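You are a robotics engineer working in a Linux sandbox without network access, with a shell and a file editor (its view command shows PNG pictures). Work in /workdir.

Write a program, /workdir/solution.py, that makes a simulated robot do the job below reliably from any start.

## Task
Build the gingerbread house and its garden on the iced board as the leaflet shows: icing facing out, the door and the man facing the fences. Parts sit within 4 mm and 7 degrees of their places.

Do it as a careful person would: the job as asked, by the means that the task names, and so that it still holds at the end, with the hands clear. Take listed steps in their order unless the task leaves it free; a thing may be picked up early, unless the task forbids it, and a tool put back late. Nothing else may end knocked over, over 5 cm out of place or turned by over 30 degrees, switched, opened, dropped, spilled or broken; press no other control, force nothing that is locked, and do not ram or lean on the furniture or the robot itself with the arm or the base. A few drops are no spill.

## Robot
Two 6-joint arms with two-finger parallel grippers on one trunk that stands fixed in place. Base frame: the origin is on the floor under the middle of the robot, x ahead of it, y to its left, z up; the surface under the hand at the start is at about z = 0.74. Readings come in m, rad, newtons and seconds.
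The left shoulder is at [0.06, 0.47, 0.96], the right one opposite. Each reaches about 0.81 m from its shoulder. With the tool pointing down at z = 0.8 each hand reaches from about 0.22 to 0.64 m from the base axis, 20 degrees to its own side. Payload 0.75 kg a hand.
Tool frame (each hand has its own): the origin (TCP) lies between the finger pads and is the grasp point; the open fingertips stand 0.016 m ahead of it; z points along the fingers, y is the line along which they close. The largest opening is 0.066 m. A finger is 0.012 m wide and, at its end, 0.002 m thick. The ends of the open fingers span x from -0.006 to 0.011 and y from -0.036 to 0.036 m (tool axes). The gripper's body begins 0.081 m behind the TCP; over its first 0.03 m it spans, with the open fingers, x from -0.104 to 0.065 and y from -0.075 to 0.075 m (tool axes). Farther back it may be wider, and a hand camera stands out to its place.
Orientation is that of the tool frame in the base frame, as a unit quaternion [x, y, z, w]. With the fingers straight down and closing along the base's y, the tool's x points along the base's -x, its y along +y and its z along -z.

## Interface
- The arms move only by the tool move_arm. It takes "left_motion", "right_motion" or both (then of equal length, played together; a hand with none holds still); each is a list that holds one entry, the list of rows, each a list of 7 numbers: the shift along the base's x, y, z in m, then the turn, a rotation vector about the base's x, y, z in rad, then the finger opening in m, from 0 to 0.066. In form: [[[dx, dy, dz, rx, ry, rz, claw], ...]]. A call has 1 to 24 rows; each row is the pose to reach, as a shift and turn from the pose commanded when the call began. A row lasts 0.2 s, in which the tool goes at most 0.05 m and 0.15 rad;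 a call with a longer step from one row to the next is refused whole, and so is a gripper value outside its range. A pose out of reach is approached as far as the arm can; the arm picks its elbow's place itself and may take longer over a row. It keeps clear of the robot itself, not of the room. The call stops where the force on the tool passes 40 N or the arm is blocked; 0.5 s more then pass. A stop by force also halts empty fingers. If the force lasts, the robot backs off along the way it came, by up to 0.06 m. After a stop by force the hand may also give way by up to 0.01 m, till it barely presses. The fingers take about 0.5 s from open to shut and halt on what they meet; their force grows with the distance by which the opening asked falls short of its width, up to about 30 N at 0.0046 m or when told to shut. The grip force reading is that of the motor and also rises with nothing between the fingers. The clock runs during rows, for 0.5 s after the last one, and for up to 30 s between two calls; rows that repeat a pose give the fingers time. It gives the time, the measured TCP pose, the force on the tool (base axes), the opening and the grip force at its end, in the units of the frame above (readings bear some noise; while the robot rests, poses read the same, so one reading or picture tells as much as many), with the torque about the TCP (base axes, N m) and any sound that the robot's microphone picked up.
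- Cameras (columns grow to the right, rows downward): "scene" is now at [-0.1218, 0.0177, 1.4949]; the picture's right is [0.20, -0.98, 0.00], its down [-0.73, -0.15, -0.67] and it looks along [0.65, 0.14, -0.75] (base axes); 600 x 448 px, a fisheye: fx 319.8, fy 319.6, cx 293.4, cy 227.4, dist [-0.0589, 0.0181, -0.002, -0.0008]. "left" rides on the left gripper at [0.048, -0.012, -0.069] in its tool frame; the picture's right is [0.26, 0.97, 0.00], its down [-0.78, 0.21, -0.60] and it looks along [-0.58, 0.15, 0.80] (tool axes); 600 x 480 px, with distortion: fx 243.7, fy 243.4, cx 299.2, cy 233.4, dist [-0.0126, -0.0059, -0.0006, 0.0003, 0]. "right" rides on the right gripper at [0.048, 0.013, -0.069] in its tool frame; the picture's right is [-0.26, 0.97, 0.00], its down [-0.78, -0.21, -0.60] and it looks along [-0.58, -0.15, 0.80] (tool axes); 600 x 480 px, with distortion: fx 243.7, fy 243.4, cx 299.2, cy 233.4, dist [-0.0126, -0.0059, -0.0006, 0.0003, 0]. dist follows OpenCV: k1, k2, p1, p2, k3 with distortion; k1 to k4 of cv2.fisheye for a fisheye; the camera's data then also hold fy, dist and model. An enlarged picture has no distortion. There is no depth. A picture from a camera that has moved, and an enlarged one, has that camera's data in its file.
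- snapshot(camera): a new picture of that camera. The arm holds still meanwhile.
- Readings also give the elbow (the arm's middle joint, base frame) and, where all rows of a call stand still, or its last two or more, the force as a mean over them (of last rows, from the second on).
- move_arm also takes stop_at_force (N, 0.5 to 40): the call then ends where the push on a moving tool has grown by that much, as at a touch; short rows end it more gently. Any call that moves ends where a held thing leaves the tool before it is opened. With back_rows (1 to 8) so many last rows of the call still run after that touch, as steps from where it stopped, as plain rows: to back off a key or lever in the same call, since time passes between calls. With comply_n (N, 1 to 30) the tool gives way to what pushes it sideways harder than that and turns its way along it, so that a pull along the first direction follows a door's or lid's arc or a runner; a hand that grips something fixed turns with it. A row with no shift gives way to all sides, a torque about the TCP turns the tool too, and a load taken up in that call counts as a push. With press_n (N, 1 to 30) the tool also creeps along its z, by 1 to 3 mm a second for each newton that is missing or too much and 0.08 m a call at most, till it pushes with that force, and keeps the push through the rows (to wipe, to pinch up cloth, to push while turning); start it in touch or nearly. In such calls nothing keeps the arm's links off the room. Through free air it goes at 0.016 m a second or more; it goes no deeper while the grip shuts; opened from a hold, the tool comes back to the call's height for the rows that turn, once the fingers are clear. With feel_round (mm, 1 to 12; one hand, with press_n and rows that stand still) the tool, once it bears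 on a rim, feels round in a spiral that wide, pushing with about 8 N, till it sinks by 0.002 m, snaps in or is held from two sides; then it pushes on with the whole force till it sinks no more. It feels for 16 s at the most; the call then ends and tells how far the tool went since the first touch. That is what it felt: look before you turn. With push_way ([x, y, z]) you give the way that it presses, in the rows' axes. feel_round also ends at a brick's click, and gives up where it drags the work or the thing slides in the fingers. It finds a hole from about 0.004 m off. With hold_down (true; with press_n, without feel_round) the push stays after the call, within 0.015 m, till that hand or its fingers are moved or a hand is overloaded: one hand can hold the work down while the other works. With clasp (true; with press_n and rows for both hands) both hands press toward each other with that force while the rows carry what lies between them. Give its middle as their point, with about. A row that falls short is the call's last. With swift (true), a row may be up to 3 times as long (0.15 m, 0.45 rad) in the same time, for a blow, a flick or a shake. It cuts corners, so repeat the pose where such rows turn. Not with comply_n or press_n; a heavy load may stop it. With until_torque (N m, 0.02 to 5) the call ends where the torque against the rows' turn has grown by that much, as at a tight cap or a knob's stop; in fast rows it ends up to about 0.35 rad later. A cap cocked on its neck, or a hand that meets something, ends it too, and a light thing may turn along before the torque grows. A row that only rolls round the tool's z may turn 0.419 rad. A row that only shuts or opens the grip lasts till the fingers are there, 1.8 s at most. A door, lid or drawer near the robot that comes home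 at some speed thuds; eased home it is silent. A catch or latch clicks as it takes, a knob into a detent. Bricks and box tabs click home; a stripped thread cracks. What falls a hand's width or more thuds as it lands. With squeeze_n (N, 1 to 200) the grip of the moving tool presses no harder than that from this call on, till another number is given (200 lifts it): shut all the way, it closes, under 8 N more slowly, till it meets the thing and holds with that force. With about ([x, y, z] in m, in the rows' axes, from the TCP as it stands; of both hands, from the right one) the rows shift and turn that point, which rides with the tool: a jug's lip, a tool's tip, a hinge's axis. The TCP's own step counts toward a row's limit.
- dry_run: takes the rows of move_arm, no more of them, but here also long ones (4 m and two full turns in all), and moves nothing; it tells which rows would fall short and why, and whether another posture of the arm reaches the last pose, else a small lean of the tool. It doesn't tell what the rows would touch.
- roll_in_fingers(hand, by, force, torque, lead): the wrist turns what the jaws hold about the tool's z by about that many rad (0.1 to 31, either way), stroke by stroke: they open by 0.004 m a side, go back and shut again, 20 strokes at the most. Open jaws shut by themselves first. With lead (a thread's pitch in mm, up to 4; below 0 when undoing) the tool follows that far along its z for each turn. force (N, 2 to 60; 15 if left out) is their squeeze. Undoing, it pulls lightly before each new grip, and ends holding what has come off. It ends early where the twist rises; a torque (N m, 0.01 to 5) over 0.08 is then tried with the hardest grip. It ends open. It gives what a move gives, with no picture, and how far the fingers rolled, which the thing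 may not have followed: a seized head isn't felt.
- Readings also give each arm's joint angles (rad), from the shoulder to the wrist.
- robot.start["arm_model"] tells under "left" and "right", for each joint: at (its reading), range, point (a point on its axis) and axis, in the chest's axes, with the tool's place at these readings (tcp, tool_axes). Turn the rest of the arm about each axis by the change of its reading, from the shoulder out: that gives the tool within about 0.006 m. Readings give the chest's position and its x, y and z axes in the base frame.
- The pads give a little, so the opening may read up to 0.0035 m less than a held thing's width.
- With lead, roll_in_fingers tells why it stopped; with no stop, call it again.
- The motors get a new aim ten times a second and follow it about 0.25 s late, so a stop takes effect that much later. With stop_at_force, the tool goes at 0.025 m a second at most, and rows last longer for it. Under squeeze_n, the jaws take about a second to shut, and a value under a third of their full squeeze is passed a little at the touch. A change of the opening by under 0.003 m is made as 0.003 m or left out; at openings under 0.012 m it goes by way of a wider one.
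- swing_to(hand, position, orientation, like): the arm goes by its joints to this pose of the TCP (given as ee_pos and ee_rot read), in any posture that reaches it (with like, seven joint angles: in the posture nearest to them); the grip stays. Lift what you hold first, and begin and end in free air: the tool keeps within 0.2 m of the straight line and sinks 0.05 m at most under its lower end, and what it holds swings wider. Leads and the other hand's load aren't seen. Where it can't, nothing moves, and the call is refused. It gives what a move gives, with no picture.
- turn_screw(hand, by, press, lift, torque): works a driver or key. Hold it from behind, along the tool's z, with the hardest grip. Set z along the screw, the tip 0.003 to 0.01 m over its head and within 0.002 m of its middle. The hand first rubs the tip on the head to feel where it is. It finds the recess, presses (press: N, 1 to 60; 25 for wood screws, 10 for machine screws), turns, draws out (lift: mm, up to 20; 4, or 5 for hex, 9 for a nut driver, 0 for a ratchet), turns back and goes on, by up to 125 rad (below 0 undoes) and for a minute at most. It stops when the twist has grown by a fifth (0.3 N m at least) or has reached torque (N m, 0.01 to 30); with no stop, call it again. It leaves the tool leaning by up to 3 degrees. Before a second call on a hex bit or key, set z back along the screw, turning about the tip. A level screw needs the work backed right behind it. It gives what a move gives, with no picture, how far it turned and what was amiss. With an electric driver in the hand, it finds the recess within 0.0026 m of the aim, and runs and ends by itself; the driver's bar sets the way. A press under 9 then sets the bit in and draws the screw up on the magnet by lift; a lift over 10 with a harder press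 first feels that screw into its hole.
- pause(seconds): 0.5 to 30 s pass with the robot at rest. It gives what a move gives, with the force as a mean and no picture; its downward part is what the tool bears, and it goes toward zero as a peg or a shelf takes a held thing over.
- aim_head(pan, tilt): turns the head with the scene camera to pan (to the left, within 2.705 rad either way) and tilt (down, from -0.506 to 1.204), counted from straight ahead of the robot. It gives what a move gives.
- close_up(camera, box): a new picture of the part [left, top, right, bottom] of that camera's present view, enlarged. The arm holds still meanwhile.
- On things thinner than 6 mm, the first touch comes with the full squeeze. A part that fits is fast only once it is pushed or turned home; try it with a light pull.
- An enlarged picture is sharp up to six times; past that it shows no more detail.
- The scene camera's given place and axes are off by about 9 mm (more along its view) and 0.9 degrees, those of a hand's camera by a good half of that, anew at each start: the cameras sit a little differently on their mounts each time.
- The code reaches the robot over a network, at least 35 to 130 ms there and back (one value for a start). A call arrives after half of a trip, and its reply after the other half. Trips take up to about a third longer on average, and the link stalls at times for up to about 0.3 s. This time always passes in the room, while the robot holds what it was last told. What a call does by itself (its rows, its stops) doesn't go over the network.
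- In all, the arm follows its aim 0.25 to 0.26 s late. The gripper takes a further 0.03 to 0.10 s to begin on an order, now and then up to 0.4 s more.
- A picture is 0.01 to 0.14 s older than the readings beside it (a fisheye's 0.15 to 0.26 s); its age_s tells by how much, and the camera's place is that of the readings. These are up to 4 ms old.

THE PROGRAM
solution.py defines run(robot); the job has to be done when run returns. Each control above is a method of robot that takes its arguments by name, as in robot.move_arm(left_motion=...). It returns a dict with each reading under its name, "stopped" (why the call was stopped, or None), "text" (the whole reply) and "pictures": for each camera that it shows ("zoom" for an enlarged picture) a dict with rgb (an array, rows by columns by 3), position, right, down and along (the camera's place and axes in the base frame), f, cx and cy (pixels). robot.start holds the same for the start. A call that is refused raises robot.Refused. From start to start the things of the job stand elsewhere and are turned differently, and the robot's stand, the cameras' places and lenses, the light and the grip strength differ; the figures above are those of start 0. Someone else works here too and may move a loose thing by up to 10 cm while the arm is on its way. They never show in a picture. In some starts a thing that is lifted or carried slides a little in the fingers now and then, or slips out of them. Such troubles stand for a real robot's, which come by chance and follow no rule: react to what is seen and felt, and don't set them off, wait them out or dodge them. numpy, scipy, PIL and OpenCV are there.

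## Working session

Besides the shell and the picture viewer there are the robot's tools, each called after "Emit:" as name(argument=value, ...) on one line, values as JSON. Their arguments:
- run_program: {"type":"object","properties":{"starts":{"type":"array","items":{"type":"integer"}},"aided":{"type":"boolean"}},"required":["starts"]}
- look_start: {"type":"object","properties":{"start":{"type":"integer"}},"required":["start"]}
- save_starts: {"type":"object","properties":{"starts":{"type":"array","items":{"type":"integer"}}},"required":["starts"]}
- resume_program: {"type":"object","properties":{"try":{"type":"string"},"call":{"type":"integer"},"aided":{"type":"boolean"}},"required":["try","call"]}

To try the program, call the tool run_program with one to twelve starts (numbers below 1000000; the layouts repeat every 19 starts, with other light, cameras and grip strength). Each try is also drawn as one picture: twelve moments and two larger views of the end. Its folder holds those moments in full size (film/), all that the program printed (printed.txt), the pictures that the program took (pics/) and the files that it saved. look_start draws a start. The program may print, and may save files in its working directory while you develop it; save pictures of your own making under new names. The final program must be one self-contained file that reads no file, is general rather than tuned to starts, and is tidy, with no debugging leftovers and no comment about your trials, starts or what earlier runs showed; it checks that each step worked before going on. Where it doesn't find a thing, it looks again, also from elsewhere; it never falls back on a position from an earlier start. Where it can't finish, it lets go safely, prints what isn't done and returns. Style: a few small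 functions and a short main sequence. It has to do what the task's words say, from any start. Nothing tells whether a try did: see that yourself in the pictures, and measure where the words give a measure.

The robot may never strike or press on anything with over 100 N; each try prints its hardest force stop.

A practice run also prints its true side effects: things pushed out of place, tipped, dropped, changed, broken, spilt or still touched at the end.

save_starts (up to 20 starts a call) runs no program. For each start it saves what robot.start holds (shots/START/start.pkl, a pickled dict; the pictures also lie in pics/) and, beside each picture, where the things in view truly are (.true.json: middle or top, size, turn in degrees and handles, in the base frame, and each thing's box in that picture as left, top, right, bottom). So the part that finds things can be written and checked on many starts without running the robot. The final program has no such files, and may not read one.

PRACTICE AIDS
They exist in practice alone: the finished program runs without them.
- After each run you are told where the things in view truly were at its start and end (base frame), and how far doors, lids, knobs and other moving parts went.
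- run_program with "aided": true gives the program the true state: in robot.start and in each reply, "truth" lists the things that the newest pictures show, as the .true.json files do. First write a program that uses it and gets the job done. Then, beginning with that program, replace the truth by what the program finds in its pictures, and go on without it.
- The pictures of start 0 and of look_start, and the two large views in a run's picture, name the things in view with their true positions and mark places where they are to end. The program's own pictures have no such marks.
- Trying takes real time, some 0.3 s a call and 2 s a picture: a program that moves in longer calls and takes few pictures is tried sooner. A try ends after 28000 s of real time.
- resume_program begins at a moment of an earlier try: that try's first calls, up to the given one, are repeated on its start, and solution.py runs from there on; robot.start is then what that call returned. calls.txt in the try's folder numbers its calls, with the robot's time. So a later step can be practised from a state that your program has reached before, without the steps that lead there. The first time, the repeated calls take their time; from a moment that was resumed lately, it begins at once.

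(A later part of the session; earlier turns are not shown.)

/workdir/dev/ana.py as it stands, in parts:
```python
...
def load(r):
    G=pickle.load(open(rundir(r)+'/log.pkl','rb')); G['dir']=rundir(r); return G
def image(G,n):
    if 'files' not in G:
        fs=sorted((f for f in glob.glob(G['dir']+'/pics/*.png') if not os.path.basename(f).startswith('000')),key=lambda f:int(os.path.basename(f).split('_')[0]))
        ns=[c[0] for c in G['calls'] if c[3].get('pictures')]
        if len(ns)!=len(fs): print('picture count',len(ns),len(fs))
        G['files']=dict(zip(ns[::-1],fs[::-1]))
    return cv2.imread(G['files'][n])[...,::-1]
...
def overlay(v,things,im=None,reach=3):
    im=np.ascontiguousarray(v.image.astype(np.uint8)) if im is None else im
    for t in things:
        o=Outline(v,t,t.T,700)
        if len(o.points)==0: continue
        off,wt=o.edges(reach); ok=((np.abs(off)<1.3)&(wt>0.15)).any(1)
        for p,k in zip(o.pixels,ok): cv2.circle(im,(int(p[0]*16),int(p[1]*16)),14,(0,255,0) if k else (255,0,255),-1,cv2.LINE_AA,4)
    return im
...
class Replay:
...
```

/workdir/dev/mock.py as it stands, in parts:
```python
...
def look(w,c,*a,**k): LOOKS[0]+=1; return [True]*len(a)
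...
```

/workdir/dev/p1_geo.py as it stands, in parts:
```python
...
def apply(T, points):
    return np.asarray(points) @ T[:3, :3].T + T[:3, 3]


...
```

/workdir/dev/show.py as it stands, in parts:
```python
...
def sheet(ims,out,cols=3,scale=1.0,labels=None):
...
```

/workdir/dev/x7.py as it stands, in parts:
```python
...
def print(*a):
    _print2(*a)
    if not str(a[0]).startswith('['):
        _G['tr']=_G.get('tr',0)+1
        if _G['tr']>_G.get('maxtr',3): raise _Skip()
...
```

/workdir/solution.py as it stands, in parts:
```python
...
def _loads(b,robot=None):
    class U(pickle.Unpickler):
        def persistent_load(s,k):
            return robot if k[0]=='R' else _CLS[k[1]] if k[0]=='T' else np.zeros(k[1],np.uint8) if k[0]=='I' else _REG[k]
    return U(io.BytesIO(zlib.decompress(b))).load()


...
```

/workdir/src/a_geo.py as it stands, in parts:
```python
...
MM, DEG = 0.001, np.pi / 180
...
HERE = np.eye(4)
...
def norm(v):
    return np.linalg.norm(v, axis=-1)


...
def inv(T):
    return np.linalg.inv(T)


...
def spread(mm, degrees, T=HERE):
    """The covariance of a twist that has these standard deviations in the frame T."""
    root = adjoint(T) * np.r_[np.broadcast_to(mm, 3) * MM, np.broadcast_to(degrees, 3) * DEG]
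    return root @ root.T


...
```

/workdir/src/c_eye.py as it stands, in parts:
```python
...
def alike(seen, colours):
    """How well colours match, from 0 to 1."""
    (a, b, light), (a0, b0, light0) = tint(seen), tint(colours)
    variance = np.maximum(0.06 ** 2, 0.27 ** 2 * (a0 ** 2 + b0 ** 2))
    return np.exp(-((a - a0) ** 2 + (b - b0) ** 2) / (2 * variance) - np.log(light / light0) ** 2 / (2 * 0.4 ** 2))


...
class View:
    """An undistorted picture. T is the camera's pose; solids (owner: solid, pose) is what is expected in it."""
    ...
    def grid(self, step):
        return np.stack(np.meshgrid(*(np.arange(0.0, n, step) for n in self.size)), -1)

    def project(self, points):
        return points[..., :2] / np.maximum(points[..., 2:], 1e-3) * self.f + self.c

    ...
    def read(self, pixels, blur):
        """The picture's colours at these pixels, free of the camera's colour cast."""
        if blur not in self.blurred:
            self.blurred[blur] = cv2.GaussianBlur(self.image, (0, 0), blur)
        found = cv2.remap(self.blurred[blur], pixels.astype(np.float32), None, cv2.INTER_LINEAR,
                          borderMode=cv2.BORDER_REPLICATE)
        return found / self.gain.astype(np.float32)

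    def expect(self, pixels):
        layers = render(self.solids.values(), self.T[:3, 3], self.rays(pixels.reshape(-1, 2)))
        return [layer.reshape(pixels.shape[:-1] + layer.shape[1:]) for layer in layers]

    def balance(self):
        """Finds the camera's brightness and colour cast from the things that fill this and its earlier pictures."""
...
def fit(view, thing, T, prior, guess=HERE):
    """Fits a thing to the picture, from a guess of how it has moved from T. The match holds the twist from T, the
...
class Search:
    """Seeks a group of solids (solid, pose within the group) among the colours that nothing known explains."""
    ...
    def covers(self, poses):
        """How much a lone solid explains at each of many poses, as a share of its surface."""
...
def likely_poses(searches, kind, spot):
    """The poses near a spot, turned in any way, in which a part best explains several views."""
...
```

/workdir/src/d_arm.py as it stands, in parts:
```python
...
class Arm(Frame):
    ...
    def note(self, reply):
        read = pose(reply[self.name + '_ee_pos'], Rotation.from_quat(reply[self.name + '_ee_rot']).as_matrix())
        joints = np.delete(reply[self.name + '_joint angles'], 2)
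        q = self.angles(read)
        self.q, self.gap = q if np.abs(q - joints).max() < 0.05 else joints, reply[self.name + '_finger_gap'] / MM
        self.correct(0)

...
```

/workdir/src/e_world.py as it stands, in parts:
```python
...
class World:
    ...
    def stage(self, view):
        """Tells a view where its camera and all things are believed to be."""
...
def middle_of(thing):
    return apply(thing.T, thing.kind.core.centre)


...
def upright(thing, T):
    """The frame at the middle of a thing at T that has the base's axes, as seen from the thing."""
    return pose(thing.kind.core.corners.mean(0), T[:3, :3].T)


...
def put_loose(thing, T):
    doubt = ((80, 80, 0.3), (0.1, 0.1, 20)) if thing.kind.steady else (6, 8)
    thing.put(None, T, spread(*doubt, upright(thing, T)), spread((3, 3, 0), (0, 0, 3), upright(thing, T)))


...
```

```bash
cd /workdir; cat src/e_world.py; cat dev/ana.py; cat dev/smoke.py; cat dev/keep.py dev/wrap.py
```

```text
# ---------------------------------------------------------------- looking and finding

GROUND = Solid([(box(100, 1300, -1100, 1100, 700, TABLE / MM - 1), CLOTH)])
WINDOW_SIZE = spread(5, 6)  # how far off a pose may be that was found by its colours


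class World:
    def __init__(self, robot):
        self.robot, self.belief, self.table = robot, Belief(), GROUND
        self.arms = Arm(robot, self.belief, 'left', 1), Arm(robot, self.belief, 'right', -1)
        self.arms[1].other, self.arms[0].other = self.arms
        self.scene = Frame(self.belief)
        self.scene.name, self.scene.gains, self.lenses = 'scene', [np.ones(3)], robot.start['pictures']
        self.things, self.misses, self.jams = [], Counter(), 0
        self.board, self.leaflet = self.add(BOARD), self.add(LEAFLET)
        self.stands = [self.add(kind) for kind in STANDS]
        for stand in self.stands:
            for kind, local in STANDS[stand.kind]:
                lay(self.add(kind), stand, local, 0.4)
        self.loose = [self.add(kind) for kind in LOOSE]

    def add(self, kind):
        self.things.append(Frame(self.belief, kind=kind))
        return self.things[-1]

    def present(self):
        """The things whose places are known."""
        return [thing for thing in self.things if thing.known and (thing.parent is None or thing.parent.known)]

    def carried_by(self, thing):
        return [other for other in self.things if other.parent is thing and other.known]

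    def holder(self, part):
        return next((arm for arm in self.arms if arm.load is part), None)

    def obstacles(self, *but, arms=()):
        things = [(thing.kind.core, thing.T) for thing in self.present() if thing not in but]
        return [(GROUND, HERE), (TRUNK, HERE), *things, *(body for arm in arms for body in arm.bodies(arm.q, arm.gap))]

    def stage(self, view):
        """Tells a view where its camera and all things are believed to be."""
        view.T, view.solids = view.camera.T, {thing: (thing.kind.look, thing.T) for thing in self.present()}
        view.solids.update(table=(self.table, HERE), trunk=(TRUNK, HERE))
        for arm, q, gap in view.postures:
            bodies = arm.bodies(q, gap)
            view.solids.update({(arm, k): body for k, body in enumerate(bodies[:1] if view.camera is arm.camera else bodies)})
            view.solids[arm.hand] = fingers(round(gap), 1), bodies[0][1]

    def picture(self, camera, points, margin=0.0):
        """A view that is enlarged on these points and `margin` metres around them."""
        lens = self.lenses[camera.name]
        size, p = np.array(lens['rgb'].shape[1::-1]), apply(inv(camera.T), points)
        angle = np.arctan2(norm(p[:, :2]), p[:, 2]).clip(max=1.25)
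        radius = angle * (1 + lens['dist'][0] * angle ** 2) if lens.get('model') == 'fisheye' else np.tan(angle)
        pixels = unit(p[:, :2]) * radius[:, None] * lens['f'] + (lens['cx'], lens['cy'])
        rim = 6 + margin * lens['f'] / norm(p).mean()
        low, high = (pixels.min(0) - rim).clip(0, size), (pixels.max(0) + rim).clip(0, size)
        half = ((high - low) / 2).clip(max(45, (high - low).max() / 4, 0.11 * lens['f'] / norm(p).mean()), size / 2)
        middle = ((low + high) / 2).clip(half, size - half)
        reply = self.robot.close_up(camera=camera.name, box=[int(v) for v in (*(middle - half), *(middle + half))])
        view = View(reply['pictures']['zoom'], camera, self.arms)
        self.stage(view)
        view.balance()
        return view


def corners(*things):
    return np.vstack([apply(thing.T, thing.kind.core.corners) for thing in things])


def middle_of(thing):
    return apply(thing.T, thing.kind.core.centre)


def on_foot(kind, local):
    return kind not in (ROOF, CANDY) and local[2, 2] > 0.9


def upright(thing, T):
    """The frame at the middle of a thing at T that has the base's axes, as seen from the thing."""
    return pose(thing.kind.core.corners.mean(0), T[:3, :3].T)


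def lay(part, support, local, doubt):
    """Notes that a part now rests on a support. One that stands in a slot can hardly shift, but can come to lean."""
    middle = upright(part, support.T @ local)
    leaning = spread(0.7, 0.8, middle) + spread((0, 0, 0.8), (5, 5 if part.kind.round else 2.5, 0))
    part.put(support, local, spread(doubt, 1.5 * doubt, middle), leaning if on_foot(part.kind, local) else spread(2.5, 3.2, middle))


def evidence(doubt, information, pull):
    """How well a prior of this covariance explains a measurement, as a logarithm."""
    mix = np.eye(6) + information @ doubt
    return (pull @ doubt @ np.linalg.solve(mix, pull) - np.linalg.slogdet(mix)[1]) / 2


def search_room(world, view, thing, window=None, leeway=1):
    """The covariance of the twist over which a thing is sought in a view."""
    prior = world.belief.between(view.camera, thing)[1] + leeway * thing.leeway + spread(0.3, 0.2)
    return prior if window is None else inv(inv(prior) + inv(window))


def soften(view, thing, match):
    """The information and the pull of a match, less what the model's own faults and missed marks take from them."""
    centre = view.solids[thing][0].centre
    sight = apply(inv(thing.T), view.T[:3, 3]) - centre
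    bias = spread((0.05, 0.05, 0.15 * norm(sight) / max(match.size, 1) / MM), 0.1, pose(centre, axes(sight, (0.3, 0.9, 0.1))))
    if thing.kind and thing.kind.round:
        bias += spread(0, (0, 0, 1000))
    keep = min(1, match.share / 0.75) ** 4 * inv(np.eye(6) + match.information @ bias)
    return keep @ match.information, keep @ match.pull


def measure(world, view, thing, window=None):
    """Matches a thing to a view and learns from it. Tells whether it is there, or None if it can't show.
    It counts as moved only where enough of it shows and that matches clearly better."""
    def moved(match):
        news = soften(view, thing, match)
        return evidence(doubt + thing.leeway, *news) > evidence(doubt, *news) + 2

    for last in False, True:
        world.stage(view)
        H, doubt = world.belief.between(view.camera, thing)
        rivals = [fit(view, thing, thing.T, room := search_room(world, view, thing, window))]
        if moved(rivals[0]):
            rivals.append(fit(view, thing, thing.T, search_room(world, view, thing, window, 0)))
        may_lean = thing.parent is world.board and on_foot(thing.kind, thing.local) and room[3, 3] > (4 * DEG) ** 2
        if may_lean and rivals[0].count >= 60 and max(rival.share for rival in rivals) < 0.7:
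            leaning = (fit(view, thing, thing.T, room, turn(0, angle * DEG)) for angle in (-8, 8))
            rivals += [rival for rival in leaning if rival.share > 0.75]
        match = max(rivals, key=lambda rival: rival.share - (0.04 if rival.count >= 60 else 1) * moved(rival))
        if match.count < 30 or match.share < 0.5:
            return None if match.count < 60 else False
        if moved(match):
            world.belief.P[thing.index, thing.index] += thing.leeway
        centre = view.solids[thing][0].centre
        last = last or (norm(apply(nudge(match.twist), centre) - centre) < 3 * MM and norm(match.twist[3:]) < 2 * DEG)
        information, pull = soften(view, thing, match)
        world.belief.update(H, information, pull, last)
        if last:
            thing.leeway = 0.05 * thing.slack + np.linalg.solve(np.eye(6) + thing.leeway @ information, thing.leeway)
            return True


def look(world, camera, *things, around=()):
    """Takes a picture of the last of these things and measures them all. Tells of each whether it is there."""
    doubt = world.belief.between(camera, things[-1])[1]
    margin = 12 * MM + 2 * np.sqrt(np.trace(doubt[:3, :3]))
    view = world.picture(camera, np.vstack([corners(things[-1]), *around]), margin)
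    return [measure(world, view, thing) for thing in things]


def try_poses(world, view, thing, poses, put):
    """Puts a thing at the one of these poses that matches the view best; tells whether it is there."""
    def share(T):
        put(thing, T)
        world.stage(view)
        return fit(view, thing, thing.T, search_room(world, view, thing, WINDOW_SIZE)).share

    put(thing, max(poses, key=share) if len(poses) > 1 else poses[0])
    return bool(measure(world, view, thing, WINDOW_SIZE))


def put_loose(thing, T):
    doubt = ((80, 80, 0.3), (0.1, 0.1, 20)) if thing.kind.steady else (6, 8)
    thing.put(None, T, spread(*doubt, upright(thing, T)), spread((3, 3, 0), (0, 0, 3), upright(thing, T)))


def seek(world, wide, thing, tries=3):
    """Seeks a steady thing, with what it carries, in a wide view and in close-ups of the likeliest spots."""
    group = [(thing.kind.look, HERE), *((part.kind.look, part.local) for part in world.carried_by(thing))]
    thing.known = False
    world.stage(wide)
    search = Search(wide, group, 2)
    for spot in itertools.islice(search.spots(world.table), tries):
        view = world.picture(wide.camera, spot[None], 1.5 * search.radius)
        poses = Search(view, group, 3).poses(spot)
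        thing.known = bool(poses) and try_poses(world, view, thing, poses, put_loose)
        if thing.known:
            return True
    return False


def support_for(views, part, T):
    """How much of its edges' length speaks for a part's being at T."""
    for view in views:
        view.solids[part] = part.kind.look, T
    matches = [fit(view, part, T, spread(4, 6, upright(part, T))) for view in views]
    return sum((match.share - 0.6) * match.length for match in matches)


def overview(world):
    """A view of the whole table from the head; the table's outline is taken from it."""
    view = world.picture(world.scene, np.array([(0.22, y, TABLE) for y in (-0.72, 0, 0.72)] + [(0.85, 0, 1.1)]))
    pixels = view.grid(2)
    ground, seen = view.ground(pixels), view.read(pixels, 1.5) * view.gain
    middle = seen[(np.abs(ground[..., :2] - (0.55, 0)) < (0.25, 0.55)).all(-1)]
    blueness = np.log((middle[:, 2] + 20) / (middle[:, 0] + 20))
    view.gain = np.median(middle[blueness > np.quantile(blueness, 0.6)], 0) / CLOTH
    world.scene.gains = [view.gain] * 9
    cloth = (alike(seen / view.gain, CLOTH) > 0.6) & (tint(seen / view.gain)[2] > 250)
    _, labels, sizes, _ = cv2.connectedComponentsWithStats(cv2.erode(cloth.astype(np.uint8), np.ones((3, 3))))
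    top = ground[np.isin(labels, np.flatnonzero(sizes[:, 4] > 0.1 * sizes[1:, 4].max())[1:]), :2] / MM
    top[top[:, 0] < 245, 0] = 185  # the trunk hides the strip next to it
    outline = cv2.approxPolyDP(cv2.convexHull(top.astype(np.float32)), 8, True)[:, 0]
    world.table = Solid([([(x, y, TABLE / MM - z) for x, y in outline for z in (0, 25)], CLOTH)])
    return view
exec(open('/workdir/dev/lib.py').read()); exec(open('/workdir/dev/keep.py').read())
def rundir(r):
    if os.path.isdir('/workdir/runs/'+r): return '/workdir/runs/'+r
    a,b=r.split(':'); return '/workdir/runs/%03d_start%s'%(int(a),b)
def load(r):
    G=pickle.load(open(rundir(r)+'/log.pkl','rb')); G['dir']=rundir(r); return G
def image(G,n):
    if 'files' not in G:
        fs=sorted((f for f in glob.glob(G['dir']+'/pics/*.png') if not os.path.basename(f).startswith('000')),key=lambda f:int(os.path.basename(f).split('_')[0]))
        ns=[c[0] for c in G['calls'] if c[3].get('pictures')]
        if len(ns)!=len(fs): print('picture count',len(ns),len(fs))
        G['files']=dict(zip(ns[::-1],fs[::-1]))
    return cv2.imread(G['files'][n])[...,::-1]
def restore(G,m):
    w,cls,d,thing,a,k=_loads(m['before']); v=object.__new__(View); v.__dict__.update(d); v.blurred={}
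    for f in w.belief.frames:
        if not hasattr(f,'leeway'): f.leeway=f.slack=f.slack+np.zeros((6,6))
    if not hasattr(v,'postures'): v.postures=[(a_,a_.q,a_.gap) for a_ in w.arms]; w.arms[1].other,w.arms[0].other=w.arms
    v.image=image(G,m['n']).astype(np.float32); w.stage(v); return w,v,thing,a,k
def overlay(v,things,im=None,reach=3):
    im=np.ascontiguousarray(v.image.astype(np.uint8)) if im is None else im
    for t in things:
        o=Outline(v,t,t.T,700)
        if len(o.points)==0: continue
        off,wt=o.edges(reach); ok=((np.abs(off)<1.3)&(wt>0.15)).any(1)
        for p,k in zip(o.pixels,ok): cv2.circle(im,(int(p[0]*16),int(p[1]*16)),14,(0,255,0) if k else (255,0,255),-1,cv2.LINE_AA,4)
    return im
def line(i,m):
    c=_KINDS[m['name']].core.centre if m['name'] in _KINDS else np.zeros(3)
    d=apply(inv(m['T0'])@m['T'],c)-c
    return '%d:n%d %s %s%s %s %s'%(i,m['n'],m['cam'][0],m['name'][:9],'*' if m['held'] else '',{True:'+',False:'NO',None:'none'}[m['r']],
        ' '.join('%.2f/%d'%f[:2] for f in m['fits']))+(' d%.1f,%.1f'%(norm(d)/MM,norm(twist_of(inv(m['T0'])@m['T'])[3:])/DEG) if m['r'] else '')
if __name__=='__main__':
    G=load(sys.argv[1]); cmd=sys.argv[2]
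    if cmd=='ls':
        lo,hi=(int(sys.argv[3]),int(sys.argv[4])) if len(sys.argv)>3 else (0,1e9)
        items=[(m['n'],0,line(i,m)) for i,m in enumerate(G['meas'])]+[(n,1,'\n#%d %s\n'%(n,t)) for n,t in G['notes']]
        print(re.sub(r'( \| )?\n( \| )?\n?','\n',' | '.join(t for n,_,t in sorted(items,key=lambda x:x[:2]) if lo<=n<=hi)))
    if cmd=='see':
        ims=[];lab=[]
        for i in sys.argv[5:]:
            m=G['meas'][int(i.rstrip('br'))]; w,v,t,a,k=restore(G,m)
            if i[-1] not in 'br':
                r=measure(w,v,t,*a,**k); w.stage(v)
            ims.append(overlay(v,[t]) if i[-1]!='r' else v.image.astype(np.uint8)); lab.append(line(int(i.rstrip('br')),m))
        sheet(ims,'/workdir/pics/m.png',int(sys.argv[3]),float(sys.argv[4]),lab)
class Replay:
    class Refused(Exception): pass
    class End(BaseException): pass
    def __init__(s,G,n=0):
        s.G=G; s.i=next((i for i,c in enumerate(G['calls']) if c[0]>n),0); s.n=n
        s.start=dict(G['start'],pictures={c:dict({k:np.array(v) if isinstance(v,list) else v for k,v in json.load(open(G['dir']+f'/pics/000_{c}.json')).items()},rgb=cv2.imread(G['dir']+f'/pics/000_{c}.png')[...,::-1]) for c in('scene','left','right') if os.path.exists(G['dir']+f'/pics/000_{c}.png')})
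    def __getattr__(s,name):
        def call(**kw):
            if s.i>=len(s.G['calls']) or s.G['calls'][s.i][1]!=name: raise Replay.End(name)
            s.n,_,s.kw,o=s.G['calls'][s.i]; s.i+=1
            if 'refused' in o: raise s.Refused(o['refused'])
            o=dict(o); o['pictures']={c:dict(p,rgb=image(s.G,s.n)) for c,p in o['pictures'].items()}; return o
        return call
TRUE={'door gable':'gingerbread door gable','window gable':'gingerbread window gable','side wall':'gingerbread side wall','roof':'gingerbread roof','man':'gingerbread man','tree':'biscuit tree','fence':'wafer fence'}
def truth_of(m,T):
    if m['name'] not in _KINDS: return None
    k=_KINDS[m['name']]; c=apply(T,k.core.centre); ts=[t for t in m['truth'] or () if t['name']==TRUE.get(m['name'],m['name'])]
    return min(ts,key=lambda t:norm(t['centre']-c)) if ts else None
def board_error(G):
    ms=[m for m in G['meas'] if m['name']=='iced board' and m['r'] and truth_of(m,m['T'])]
    return lambda n:(lambda m:m['T'][:3,3]-np.r_[truth_of(m,m['T'])['centre'][:2],TABLE])(min(ms,key=lambda m:abs(m['n']-n)))
if __name__=='__main__' and cmd=='tr':
    be=board_error(G); lo,hi=int(sys.argv[3]),int(sys.argv[4])
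    for i,m in enumerate(G['meas']):
        if lo<=m['n']<=hi and (sys.argv[5] in m['name']) and (t:=truth_of(m,m['T'])):
            c=_KINDS[m['name']].core.centre; f=lambda T:'%s y%.0f t%.0f'%(((apply(T,c)-t['centre']-be(m['n']))/MM).round(1),np.degrees(np.arctan2(T[1,0],T[0,0])),np.degrees(np.arccos(T[2,2])))
            print(line(i,m),'| before',f(m['T0']),'| after',f(m['T']),'| true',t['yaw'],t['tilt'])
if __name__=='__main__' and cmd=='tr2':
    be=board_error(G); lo,hi=int(sys.argv[3]),int(sys.argv[4]); items=[]
    for n,ms in itertools.groupby(enumerate(G['meas']),key=lambda x:x[1]['n']):
        ms=list(ms); i,m=ms[-1]
        if lo<=n<=hi:
            s='%d:n%d %s '%(i,n,m['cam'][0])+' '.join('%s%s%s%.1f/%d'%(x['name'][:2],'*'*x['held'],{True:'+',False:'NO',None:'_'}[x['r']],*x['fits'][-1][:2]) for _,x in ms)
            if t:=truth_of(m,m['T']):
                T=m['T']; e=(apply(T,_KINDS[m['name']].core.centre)-t['centre']-be(n))/MM
                s+=' e(%.1f %.1f %.1f) y%.0f/%.0f t%.0f/%.0f'%(*e,np.degrees(np.arctan2(T[1,0],T[0,0])),t['yaw'],np.degrees(np.arccos(T[2,2].clip(-1,1))),t['tilt'])
            items.append((n,0,s))
    items+=[(n,1,'#%d %s'%(n,t)) for n,t in G['notes'] if lo<=n<=hi]
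    print('\n'.join(t for _,_,t in sorted(items)))
# replays the first calls of a recorded run through the built solution.py
import sys,runpy,os
__name__='x'; exec(open('/workdir/dev/ana.py').read())
G=load(sys.argv[1] if sys.argv[1:] else '14:37'); image(G,6); G['calls']=G['calls'][:int(sys.argv[2]) if sys.argv[2:] else 16]
os.chdir('/tmp')
try: runpy.run_path('/workdir/solution.py')['run'](Replay(G))
except Replay.End as e: print('replay ended',e)
import pickle, time, traceback, io, zlib, base64
_KINDS={k.name:k for k in (BOARD,LEAFLET,DOOR,WINDOW,SIDE,TREE,MAN,FENCE,ROOF,CANDY,RED_LOLLY,YELLOW_LOLLY,*STANDS)}
_REG={**{('K',n):k for n,k in _KINDS.items()},**{('L',n):k.look for n,k in _KINDS.items()},**{('C',n):k.core for n,k in _KINDS.items()},
      ('S','G'):GROUND,('S','T'):TRUNK,('S','F'):FOREARM,('S','U'):UPPER_ARM}
_IDS={id(v):k for k,v in _REG.items()}
_CLS={c.__name__:c for c in (World,Frame,Arm,Belief,Solid,View,Pinch,Place,Match)}
class _P(pickle.Pickler):
    def persistent_id(s,o):
        if type(o).__name__=='_Robot': return ('R',)
        if isinstance(o,type) and _CLS.get(o.__name__) is o: return ('T',o.__name__)
        if isinstance(o,np.ndarray) and o.ndim==3 and o.shape[2]==3 and o.size>100000: return ('I',o.shape)
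        return _IDS.get(id(o))
    def reducer_override(s,o):
        if _CLS.get(type(o).__name__) is type(o):
            if isinstance(o,tuple): return tuple.__new__,(type(o),tuple(o))
            return object.__new__,(type(o),),o.__dict__
        return NotImplemented
def _dumps(o):
    b=io.BytesIO(); _P(b).dump(o); return zlib.compress(b.getvalue(),1)
def _loads(b,robot=None):
    class U(pickle.Unpickler):
        def persistent_load(s,k):
            return robot if k[0]=='R' else _CLS[k[1]] if k[0]=='T' else np.zeros(k[1],np.uint8) if k[0]=='I' else _REG[k]
    return U(io.BytesIO(zlib.decompress(b))).load()
_G=dict(calls=[],meas=[],cks={},notes=[],n=0,truth=None,t=0)
def _say(*a): print('[%d]'%_G['n'],*a); _G['notes'].append((_G['n'],' '.join(map(str,a))))
class _Robot:
    def __init__(s,r): s.r=r; s.start=r.start; s.Refused=r.Refused
    def __getattr__(s,name):
        def call(**kw):
            _G['n']+=1
            try: o=getattr(s.r,name)(**kw)
            except s.Refused as e: _G['calls'].append((_G['n'],name,kw,dict(refused=str(e)))); raise
            _G['truth']=o.get('truth',_G['truth']); _G['t']=o.get('time',_G['t'])
            _G['calls'].append((_G['n'],name,kw,{k:({c:{a:b for a,b in p.items() if a!='rgb'} for c,p in v.items()} if k=='pictures' else v) for k,v in o.items()}))
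            return o
        return call
def _name(t): return t.kind.name if t.kind else 'fingers'
_picture=World.picture
def _pic(w,*a,**k):
    v=_picture(w,*a,**k); v.n=_G['n']; return v
World.picture=_pic
_measure=measure
def measure(w,view,thing,*a,**k):
    before=_dumps((w,view.__class__,{x:y for x,y in view.__dict__.items() if x not in('blurred','solids')},thing,a,k)) if _G.get('full',1) else None
    _G['fits']=[]; t0=time.process_time(); T0=thing.T.copy()
    r=_measure(w,view,thing,*a,**k)
    _G['meas'].append(dict(n=view.n,name=_name(thing),cam=view.camera.name,r=r,fits=list(_G['fits']),before=before,T0=T0,T=thing.T.copy(),camT=view.camera.T.copy(),
        board=w.board.T.copy(),truth=_G['truth'],cpu=time.process_time()-t0,held=bool(w.holder(thing))))
    return r
_fit=fit
def fit(*a,**k):
    m=_fit(*a,**k); _G.setdefault('fits',[]).append((m.share,m.count,m.twist)); return m
def _ck(w,tag): _G['cks'][_G['n']]=(tag,_dumps(w))
_plan=plan
def plan(w,part,place):
    _ck(w,'plan '+part.kind.name); step=_plan(w,part,place)
    if step: _G['notes'].append((_G['n'],'%s %s %s'%(step[0].__name__,step[1].name,part.kind.name)))
    return step
_get_ready=get_ready
def get_ready(w):
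    _G['w']=w
    if not _G.get('resumed'): _get_ready(w); _ck(w,'ready')
_World=World
_run=run
def _main(robot): _run(robot)
def _resume(run_dir,n):
    _G.update(resumed=pickle.load(open(f'/workdir/runs/{run_dir}/log.pkl','rb'))['cks'][n][1],n=n) if isinstance(run_dir,str) else _G.update(resumed=base64.b64decode(run_dir),n=n)
def World(robot):
    return _loads(_G['resumed'],robot) if _G.get('resumed') else _World(robot)
_print=print
def print(*a):
    _print(*((('[%d]'%_G['n'],) if not str(a[0]).startswith('[') else ())+a))
    if not str(a[0]).startswith('['):
        _G['notes'].append((_G['n'],'!! '+' '.join(map(str,a)))); _G['total']=_G.get('total',0)+1
        if _G['total']>_G.get('maxtotal',9): raise KeyboardInterrupt
def run(robot):
    t0=time.time(); np.set_printoptions(precision=2,suppress=True,linewidth=200)
    _G['start']={k:v for k,v in robot.start.items() if k!='pictures'}
    try: _main(_Robot(robot))
    except KeyboardInterrupt: _print('too many troubles')
    except BaseException: _print(traceback.format_exc()[-700:])
    w=_G.pop('w',None)
    if w: _ck(w,'end')
    _print('calls %d sim %.0f s real %.0f s cpu %.0f s'%(_G['n'],_G['t'],time.time()-t0,time.process_time()))
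    pickle.dump(_G,open('log.pkl','wb'))
```

```bash
cd /workdir; cat src/d_arm.py; cat dev/lib.py; ls dev | tr '\n' ' '
```

```text
# ---------------------------------------------------------------- what the robot believes

class Belief:
    """A Kalman filter over the errors of all frames."""

    def __init__(self):
        self.frames, self.P = [], np.zeros((0, 0))

    def between(self, camera, thing):
        """How the errors twist a thing as the camera sees it, and that twist's covariance."""
        H = adjoint(inv(thing.T)) @ (thing.jacobian() - camera.jacobian())
        return H, H @ self.P @ H.T

    def update(self, H, information, pull, final):
        gain = self.P @ H.T @ inv(np.eye(6) + information @ H @ self.P @ H.T)
        for frame in self.frames:
            frame.correct(gain[frame.index] @ pull)
        if final:
            self.P = self.P - gain @ information @ H @ self.P
            self.P = (self.P + self.P.T) / 2


class Frame:
    """A pose that is estimated in its parent's frame. doubt is the covariance of its error, a twist in its own
    axes; slack is that of what may happen to it unseen, and leeway what the pictures since the last move leave of that."""

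    def __init__(self, belief, parent=None, local=HERE, doubt=0, kind=None):
        self.belief, self.kind, self.index = belief, kind, slice(len(belief.P), len(belief.P) + 6)
        belief.frames.append(self)
        belief.P = np.pad(belief.P, (0, 6))
        self.put(parent, local, doubt)
        self.known = kind is None

    def put(self, parent, local, doubt, slack=np.zeros((6, 6))):
        self.parent, self.local, self.slack, self.leeway, self.known = parent, local, slack, slack, True
        self.belief.P[self.index] = self.belief.P[:, self.index] = 0
        self.belief.P[self.index, self.index] = doubt

    @property
    def T(self):
        return self.parent.T @ self.local if self.parent else self.local

    def twists(self):
        return adjoint(self.T)

    def jacobian(self):
        J = self.parent.jacobian() if self.parent else np.zeros((6, len(self.belief.P)))
        J[:, self.index] = self.twists()
        return J

    def correct(self, change):
        self.local = self.local @ nudge(change)

    def fade(self, keep, doubt):
        """Forgets a part of the error that was found, which is new each time."""
        P = self.belief.P
        P[self.index] *= keep
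        P[:, self.index] *= keep
        P[self.index, self.index] += (1 - keep ** 2) * doubt
        self.local = nudge(keep * twist_of(self.local))


# ---------------------------------------------------------------- the arms

AXES = 2, 1, 1, 2, 1, 2
LINKS = at(), at(), at(60, 0, 300), at(z=300), at(), at()
WRIST = at(z=199.7)
MASSES = ((0.79, 1, at(20, 0, 200)), (0.32, 2, at(z=105)), (0.41, 2, at(z=250)), (0.115, 4, at(z=47)), (0.75, 5, at(-12, 0, 100)))
LOWER, UPPER = np.array([-3, -1.7, 0.5, -2.6, 0.25, -2.95]), np.array([3, 1.2, 2.8, 2.6, 2.1, 2.95])
LEVERS = np.array([0.7, 0.7, 0.5, 0.25, 0.25, 0.15])  # about how far each joint moves the hand, a radian
PLAY = np.array([0.13, 0.24, 0.15, 0.08, 0.13, 0.12]) * DEG  # how far friction lets an unloaded joint trail its aim
DROOP = np.array([0, 0.146, 0.126, 0.65, 0.32, 0.66]) * DEG  # how far each joint yields, a newton metre
WOBBLE = spread(0.8, 0.45, at(z=-150))  # the part of the hand's error that changes with the posture
WIDE, FORK, NIB = 66, 24, 3  # the fingers' openings for looking, for pushing and for dragging


def camera_pose(picture):
    return pose(picture['position'], axes(picture['along'], picture['down']))


def strain(q):
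    """How near joint angles are to their limits; infinite beyond them."""
    room = np.minimum(q - LOWER, UPPER - q)
    return np.where((room > 0).all(-1), 2 * (np.clip(1 - room / 0.5, 0, 1) ** 2).sum(-1), np.inf)


class Arm(Frame):
    """The tool's frame as the joint angles q give it; its errors are those of the joints' readings."""

    def __init__(self, robot, belief, name, side):
        base = Frame(belief, None, HERE, spread(3, (0.3, 0.3, 0.4), at(450, 0, 800)))
        super().__init__(belief, base, HERE, np.diag(np.array([1.5, 0.7, 0.7, 3, 2, 4]) * DEG) ** 2)
        self.robot, self.name, self.side, self.offsets, self.way = robot, name, side, np.zeros(6), np.zeros(6)
        self.shoulder, self.signs = at(60, 470 * side, 960), np.array([-side, 1, 1, -side, 1, -side])
        self.note(robot.start)
        self.hand = Frame(belief, self, HERE, WOBBLE)
        self.camera = Frame(belief, self.hand, inv(self.local) @ camera_pose(robot.start['pictures'][name]), spread((3.5, 3.5, 5.5), 0.5))
        self.camera.name, self.camera.gains = name, [np.ones(3)]
        self.palm, self.lens = palm(side)
        self.aim, self.claw = self.rest(self.q)[0], min(self.gap, WIDE)
        self.other, self.load, self.pinch, self.tried = None, None, None, []
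        self.home = self.angles(pose((0.22, 0.62 * side, 1.08), axes(-Z, Y)))

    def chain(self, q):
        """The frames of the six joints and of the tool."""
        frames = [self.shoulder]
        for k in range(6):
            frames.append(frames[-1] @ LINKS[k] @ turn(AXES[k], self.signs[k] * q[..., k]))
        return frames[1:] + [frames[-1] @ WRIST]

    def angles(self, T):
        """The joint angles that put the tool at T; not numbers where it is out of reach."""
        x, y, z = np.moveaxis((inv(self.shoulder) @ T @ inv(WRIST))[..., :3, 3], -1, 0)
        upper, fore, kink = np.hypot(0.06, 0.3), 0.3, np.arctan2(0.06, 0.3)
        cosine = (x * x + y * y + z * z - upper ** 2 - fore ** 2) / (2 * upper * fore)
        bend, heading = np.arccos(np.where(np.abs(cosine) <= 1, cosine, np.nan)), np.arctan2(y, x)
        lean = np.arctan2(np.hypot(x, y), z) - np.arctan2(fore * np.sin(bend), upper + fore * np.cos(bend))
        M = turn(1, -lean - bend) @ turn(2, -heading) @ T
        return self.signs * np.stack([heading, lean - kink, bend + kink, np.arctan2(M[..., 1, 2], M[..., 0, 2]),
                                      np.arccos(M[..., 2, 2].clip(-1, 1)), np.arctan2(M[..., 2, 1], -M[..., 2, 0])], -1)

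    def solve(self, T):
        """The readings of the joints with which the hand is truly at T."""
        return self.angles(inv(self.parent.T) @ T @ inv(self.hand.local)) - self.offsets

    def true_chain(self, q):
        return [self.parent.T @ T for T in self.chain(q + self.offsets)]

    def pivots(self, frames):
        """A point on each joint's axis, and that axis."""
        return np.array([T[:3, 3] for T in frames[:6]]), np.array([s * T[:3, k] for T, k, s in zip(frames, AXES, self.signs)])

    def twists(self):
        points, ways = self.pivots(self.true_chain(self.q))
        return np.vstack([np.cross(points, ways).T, ways.T])

    def correct(self, change):
        self.offsets = self.offsets + change
        self.local = self.chain(self.q + self.offsets)[-1]

    def rest(self, q):
        """The aim with which their weight alone would leave the joints at q, and how far friction lets them trail it."""
        frames = self.chain(q)
        points, ways = self.pivots(frames)
        droop = DROOP * sum((np.cross((frames[k] @ centre)[:3, 3] - points, -9.81 * mass * Z) * ways).sum(1) * (np.arange(6) <= k)
                            for mass, k, centre in MASSES)
        return q - droop, PLAY + 0.5 * np.abs(droop)

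    def bodies(self, q, gap):
        """The arm's solids with their poses at these joint angles; the fingers come first."""
        frames = self.true_chain(q)
        hand = frames[6] @ self.hand.local
        return [(fingers(round(gap)), hand), (self.lens, hand), (self.palm, hand), (FOREARM, frames[2]), (UPPER_ARM, frames[1])]

    def note(self, reply):
        read = pose(reply[self.name + '_ee_pos'], Rotation.from_quat(reply[self.name + '_ee_rot']).as_matrix())
        joints = np.delete(reply[self.name + '_joint angles'], 2)
        q = self.angles(read)
        self.q, self.gap = q if np.abs(q - joints).max() < 0.05 else joints, reply[self.name + '_finger_gap'] / MM
        self.correct(0)

    def play(self, aims, touching, **options):
        """Sends rows that aim at these joint angles. In free air, where the joints stop tells what they truly aim at."""
        before, start = self.q, self.chain(self.aim)[-1]
        rows = [[*map(float, step_between(start, T)), float(self.claw * MM)] for T in self.chain(aims)[-1]]
        reply = self.robot.move_arm(**{self.name + '_motion': [rows]}, **options)
        self.note(reply)
        self.other.note(reply)
        (free, play), moved, self.aim = self.rest(self.q), self.q - before, aims[-1]
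        for frame in self.belief.frames:
            frame.leeway = frame.slack
        self.hand.fade(np.exp(-(np.abs(moved) @ LEVERS / 0.4) ** 2), WOBBLE)
        if reply['stopped'] or 'out of reach' in reply['text']:
            self.aim = free
            raise Trouble(f'the {self.name} arm stopped: {reply["stopped"] or "out of reach"}')
        if not touching:
            seen = np.where(np.abs(moved) > 1 * DEG, free + play * np.sign(self.way), np.clip(self.aim, free - play, free + play))
            self.aim = self.aim + 0.3 * np.clip(seen - self.aim, -0.7 * DEG, 0.7 * DEG)

    def drive(self, path, pause, touching=False):
        """Goes through these joint angles, one a row, aiming past them by what friction and weight take away.
        The first rows only take up the joints' play."""
        steps, aims = np.diff([self.q, *path], axis=0), []
        for q, step in zip([self.q] * pause + list(path), [steps[0]] * pause + list(steps)):
            free, play = self.rest(q)
            self.way = np.where(np.abs(step) * LEVERS * len(path) > 0.25 * MM, np.sign(step), self.way)
            aims.append(free + play * self.way)
        for chunk in np.array_split(aims, (len(aims) + 23) // 24):
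            self.play(chunk, touching or len(aims) > 24)

    def sweep(self, goal):
        """Moves by the joints, slowing down toward the end."""
        path = np.linspace(self.q, goal, 200)
        tool = self.chain(path)[-1]
        rows = np.cumsum([max(norm(s[:3]) / 0.034, norm(s[3:]) / 0.11) for s in map(step_between, tool, tool[1:])])
        n = int(rows[-1] + 0.8) + 1
        shares = np.cumsum([*[1] * (n - 1), 0.3])
        self.drive(path[1:][np.searchsorted(rows, shares / shares[-1] * rows[-1]).clip(max=198)], 1)

    def follow(self, poses, touching):
        """Aims the hand at these poses, one a row."""
        path = self.solve(np.array(poses))
        if not np.abs(np.diff([self.q, *path], axis=0)).max() < 0.5 or path[:, 2].min() < 0.4:
            raise Trouble(f'the {self.name} arm can\'t reach')
        self.drive(path, 2, touching)

    def glide(self, T, pace, touching=False, sway=np.zeros((2, 3))):
        """Moves the hand in a straight line, by `pace` mm a row. On its way it circles on the two half-axes of `sway`."""
        start = self.hand.T
        step = step_between(start, T)
        n = int(max(norm(step[:3]), 0.2 * norm(step[3:])) / (pace * MM)) + 1
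        self.follow([pose(min(1, k / 2, (n - k) / 2) * np.array([np.cos(k), np.sin(k)]) @ sway) @ blend(start, T, k / n)
                     for k in range(1, n + 1)], touching)

    def settle(self, T, frame, within, tries=3):
        """Glides to T through free air, and corrects till the hand misses it by no more than `within`:
        mm along the axes of the frame, and degrees."""
        def miss():
            error = twist_of(inv(frame) @ self.hand.T @ inv(T) @ frame)
            return np.abs(np.r_[error[:3] / MM, norm(error[3:]) / DEG] / within).max()

        for _ in range(tries):
            if miss() > 1:
                self.glide(T, 6)
        if miss() > 3:
            raise Trouble(f'something holds the {self.name} hand back')

    def grip(self, gap, squeeze=5):
        self.claw = gap
        self.play(self.aim[None], True, squeeze_n=squeeze)
import glob,sys,time,pickle,re,json,os
for _f in sorted(glob.glob(os.environ.get('SRC','/workdir/src')+'/?_*.py')): exec(compile(open(_f).read(),_f,'exec'))
sys.path.insert(0,'/workdir/dev')
from show import sheet
np.set_printoptions(precision=2,suppress=True,linewidth=170)
ana.py arm12.pkl arm13.pkl arm4.pkl arm8.pkl ba.py base0.py build.py c1.py c2.py c3.py c4.py c5.py c6.py devlib.py e1.py e2.py fing.pkl j1.py keep.py lib.py loc_14_37.pkl loc_14_50.pkl loc_14_51.pkl loc_14_59.pkl loc_14_62.pkl loc_14_64.pkl loc_14_68.pkl loc_14_80.pkl loc_14_85.pkl lolly.pkl mock.py models0.py p1_geo.py p2_solid.py p4_eye.py rect.py reg.py reg2.py show.py smoke.py t1.py t10.py t11.py t12.py t13.py t14.py t15.py t16.py t17.py t18.py t19.py t2.py t20.py t21.py t22.py t23.py t24.py t25.py t26.py t27.py t28.py t29.py t3.py t30.py t31.py t32.py t33.py t34.py t35.py t36.py t37.py t38.py t39.py t4.py t40.py t41.py t42.py t43.py t44.py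 t45.py t46.py t47.py t48.py t49.py t5.py t50.py t51.py t52.py t53.py t54.py t55.py t56.py t57.py t58.py t58s.py t6.py t60.py t61.py t62.py t63.py t64.py t65.py t66.py t67.py t68.py t69.py t7.py t70.py t71.py t72.py t73.py t74.py t75.py t8.py t80.py t9.py wrap.py x1.py x2.py x3.py x4.py x5.py x6.py x7.py 
```

```bash
cd /workdir/dev; cat > t81.py <<'E'
# replays locate's picture logic: RUN:START CK NAME x,y,z n n n ...
import sys
A=sys.argv[1:]; __name__='x'; exec(open('/workdir/dev/ana.py').read())
G=load(A[0]); image(G,6); R=Replay(G); w=_loads(G['cks'][int(A[1])][1],R)
spot=np.array(eval(A[3]))*MM
part=min((t for t in w.things if t.kind.name==A[2]),key=lambda t:norm(middle_of(t)-spot)); part.known=False
for a in w.arms: a.load=None
def view_at(n):
    last=[c for c in G['calls'] if c[0]<n and c[1]=='move_arm' and 'time' in c[3]][-1]
    for a in w.arms: a.note(last[3])
    c=next(c for c in G['calls'] if c[0]==n); cam={'scene':w.scene,'left':w.arms[0].camera,'right':w.arms[1].camera}[c[2]['camera']]
    v=View(dict(c[3]['pictures']['zoom'],rgb=image(G,n)),cam,w.arms); w.stage(v); v.balance(); return v
S=[];ims=[];lab=[]
for n in map(int,A[4:]):
    S.append(Search(view_at(n),[(part.kind.look,HERE)],3))
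    if len(S)>1:
        poses=likely_poses(S,part.kind,spot)
        for T in poses: print(n,np.round(apply(T,part.kind.core.centre)/MM),'tilt %.0f yaw %.0f'%(np.arccos(T[2,2])/DEG,np.arctan2(T[1,2],T[0,2])/DEG),'ny %.2f'%T[2,1],np.array([s.covers(T[None])[0] for s in S]))
        if poses: spot=apply(poses[0],part.kind.core.centre)
views=[s.view for s in S]
for T in poses:
    for v in views: v.solids[part]=part.kind.look,T
    ms=[fit(v,part,T,spread(4,6,upright(part,T))) for v in views]
    print('support',['%.2f/%d/%.0f'%(m.share,m.count,m.length/MM) for m in ms])
put_loose(part,poses[0])
for v in views:
    w.stage(v); ims.append(overlay(v,[part]))
for v in views:
    w.stage(v); ims.append(v.expect(v.grid(1))[1].clip(0,255).astype(np.uint8))
sheet(ims,'/workdir/pics/m.png',len(views),0.7,['']*len(ims))
E
timeout 200 python t81.py 027:241 228 tree 258,167,750 129 132 134 136
```

```text
132 [235. 162. 776.] tilt 35 yaw 84 ny 0.50 [ 0.1  -0.01]
132 [233. 162. 777.] tilt 32 yaw 87 ny -0.44 [ 0.1 -0. ]
134 [232. 161. 776.] tilt 30 yaw 92 ny 0.50 [ 0.09 -0.03  0.01]
134 [232. 161. 777.] tilt 29 yaw 96 ny -0.48 [ 0.08 -0.03  0.01]
134 [229. 156. 777.] tilt 28 yaw 119 ny -0.46 [ 0.08 -0.02  0.01]
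134 [229. 157. 777.] tilt 29 yaw 124 ny 0.48 [ 0.08 -0.02  0.02]
134 [233. 162. 777.] tilt 30 yaw 85 ny -0.49 [ 0.09 -0.01 -0.02]Traceback (most recent call last):
  File "/workdir/dev/t81.py", line 25, in <module>
    put_loose(part,poses[0])
                   ~~~~~^^^
IndexError: list index out of range
```

View /workdir/pics/m.png

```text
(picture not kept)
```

```bash
cd /workdir/dev; cat > t82.py <<'E'
import sys
A=sys.argv[1:]; src=open('t81.py').read(); exec(src[:src.index('S=[];')])
T=part.T; print('palette',0.9*np.unique(part.kind.look.colours,axis=0))
for n in map(int,A[4:]):
    v=view_at(n); s=Search(v,[(part.kind.look,HERE)],3)
    p=v.project(apply(inv(v.T),apply(T,np.array([[0.008,0,0.04],[-.008,0,0.045],[0,0,0.06]]))))
    seen=v.read(p[None],1.2)[0]
    print(n,v.camera.name,'gain',v.gain,'cover %.2f'%s.covers(T[None])[0],'seen',seen.round().tolist(),'alike',alike(seen[:,None],s.palette).max(1))
E
timeout 200 python t82.py 027:241 228 tree 258,167,750 129 132 134 136 166 169 172 174 220 223 226; grep -n "GREEN\|^TREE\|CLOTH" ../src/b_shapes.py | head -20
```

```text
palette [[ 40.5 117.   43.2]
 [160.2  93.6  49.5]
 [162.   32.4  37.8]
 [193.5 151.2  27. ]
 [214.2 157.5 171. ]]
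129 scene gain [0.95 0.9  0.83] cover 0.11 seen [[58.0, 125.0, 64.0], [56.0, 123.0, 63.0], [56.0, 124.0, 63.0]] alike [0.52 0.55 0.56]
132 left gain [1.04 0.95 0.86] cover 0.03 seen [[86.0, 153.0, 99.0], [88.0, 153.0, 102.0], [86.0, 152.0, 99.0]] alike [0.1  0.08 0.09]
134 left gain [1.02 0.95 0.86] cover 0.07 seen [[68.0, 127.0, 77.0], [65.0, 124.0, 75.0], [66.0, 126.0, 75.0]] alike [0.21 0.23 0.24]
136 left gain [1.05 0.96 0.88] cover 0.06 seen [[80.0, 152.0, 93.0], [79.0, 151.0, 92.0], [75.0, 148.0, 88.0]] alike [0.16 0.16 0.21]
166 scene gain [0.94 0.9  0.83] cover 0.12 seen [[57.0, 125.0, 64.0], [58.0, 124.0, 63.0], [57.0, 125.0, 64.0]] alike [0.54 0.52 0.54]
169 left gain [1.1  1.03 0.94] cover 0.04 seen [[83.0, 139.0, 93.0], [85.0, 139.0, 95.0], [84.0, 138.0, 94.0]] alike [0.08 0.07 0.07]
172 left gain [1.1  1.03 0.94] cover 0.07 seen [[69.0, 131.0, 78.0], [66.0, 128.0, 76.0], [66.0, 129.0, 75.0]] alike [0.24 0.25 0.28]
174 left gain [1.1  1.03 0.94] cover 0.07 seen [[73.0, 134.0, 83.0], [66.0, 121.0, 73.0], [62.0, 116.0, 69.0]] alike [0.16 0.21 0.24]
220 scene gain [0.94 0.9  0.83] cover 0.12 seen [[58.0, 125.0, 64.0], [56.0, 125.0, 63.0], [57.0, 125.0, 64.0]] alike [0.53 0.56 0.52]
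223 left gain [1.18 1.05 0.94] cover 0.04 seen [[75.0, 131.0, 89.0], [76.0, 132.0, 90.0], [77.0, 132.0, 92.0]] alike [0.1  0.09 0.08]
226 left gain [1.09 0.99 0.89] cover 0.06 seen [[64.0, 130.0, 76.0], [64.0, 129.0, 77.0], [62.0, 128.0, 74.0]] alike [0.29 0.27 0.32]
5:WALL, CLOTH, PLATE, ICING = (170, 165, 155), (88, 113, 136), (200, 203, 205), (236, 228, 214)
7:RED, YELLOW, GREEN, BLUE = (180, 36, 42), (215, 168, 30), (45, 130, 48), (45, 95, 180)
74:        body += [(lathe(side * 112, -40, [(13.6, 11.8), (7.9, 30.7)]), GREEN)]
78:              ((-6, -78, RED), (5, -86, GREEN), (-5, -95, YELLOW), (5, -104, BLUE), (4, -40, PINK))]
106:    icing += piping([(16.2, 18.2), *arc(0, 48.5, 16.2, 0, 180, 8), (-16.2, 18.2)]) + piping(arc(0, 86.8, 8, n=10), 1.8, GREEN)
107:    icing += [stud(x, 29 + 14.1 * k, 3.9, colour) for x in (33, -33) for k, colour in enumerate((YELLOW, GREEN, PINK))]
128:    icing = [(slab(both_sides([(max(x - 1.1, 0.1), min(z, 83)) for x, z in tier]), -4.4, 4.4), GREEN) for tier in tiers]
137:    icing = [stud(0, 24.8 + 8.1 * k, 2.5, colour) for k, colour in enumerate((RED, GREEN, RED))]
154:    icing = [sweet(s * 31, s * (2.5 - k) * 20.6, 8, 3.5, (YELLOW, GREEN, RED)[k % 3]) for s in (1, -1) for k in range(6)]
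```

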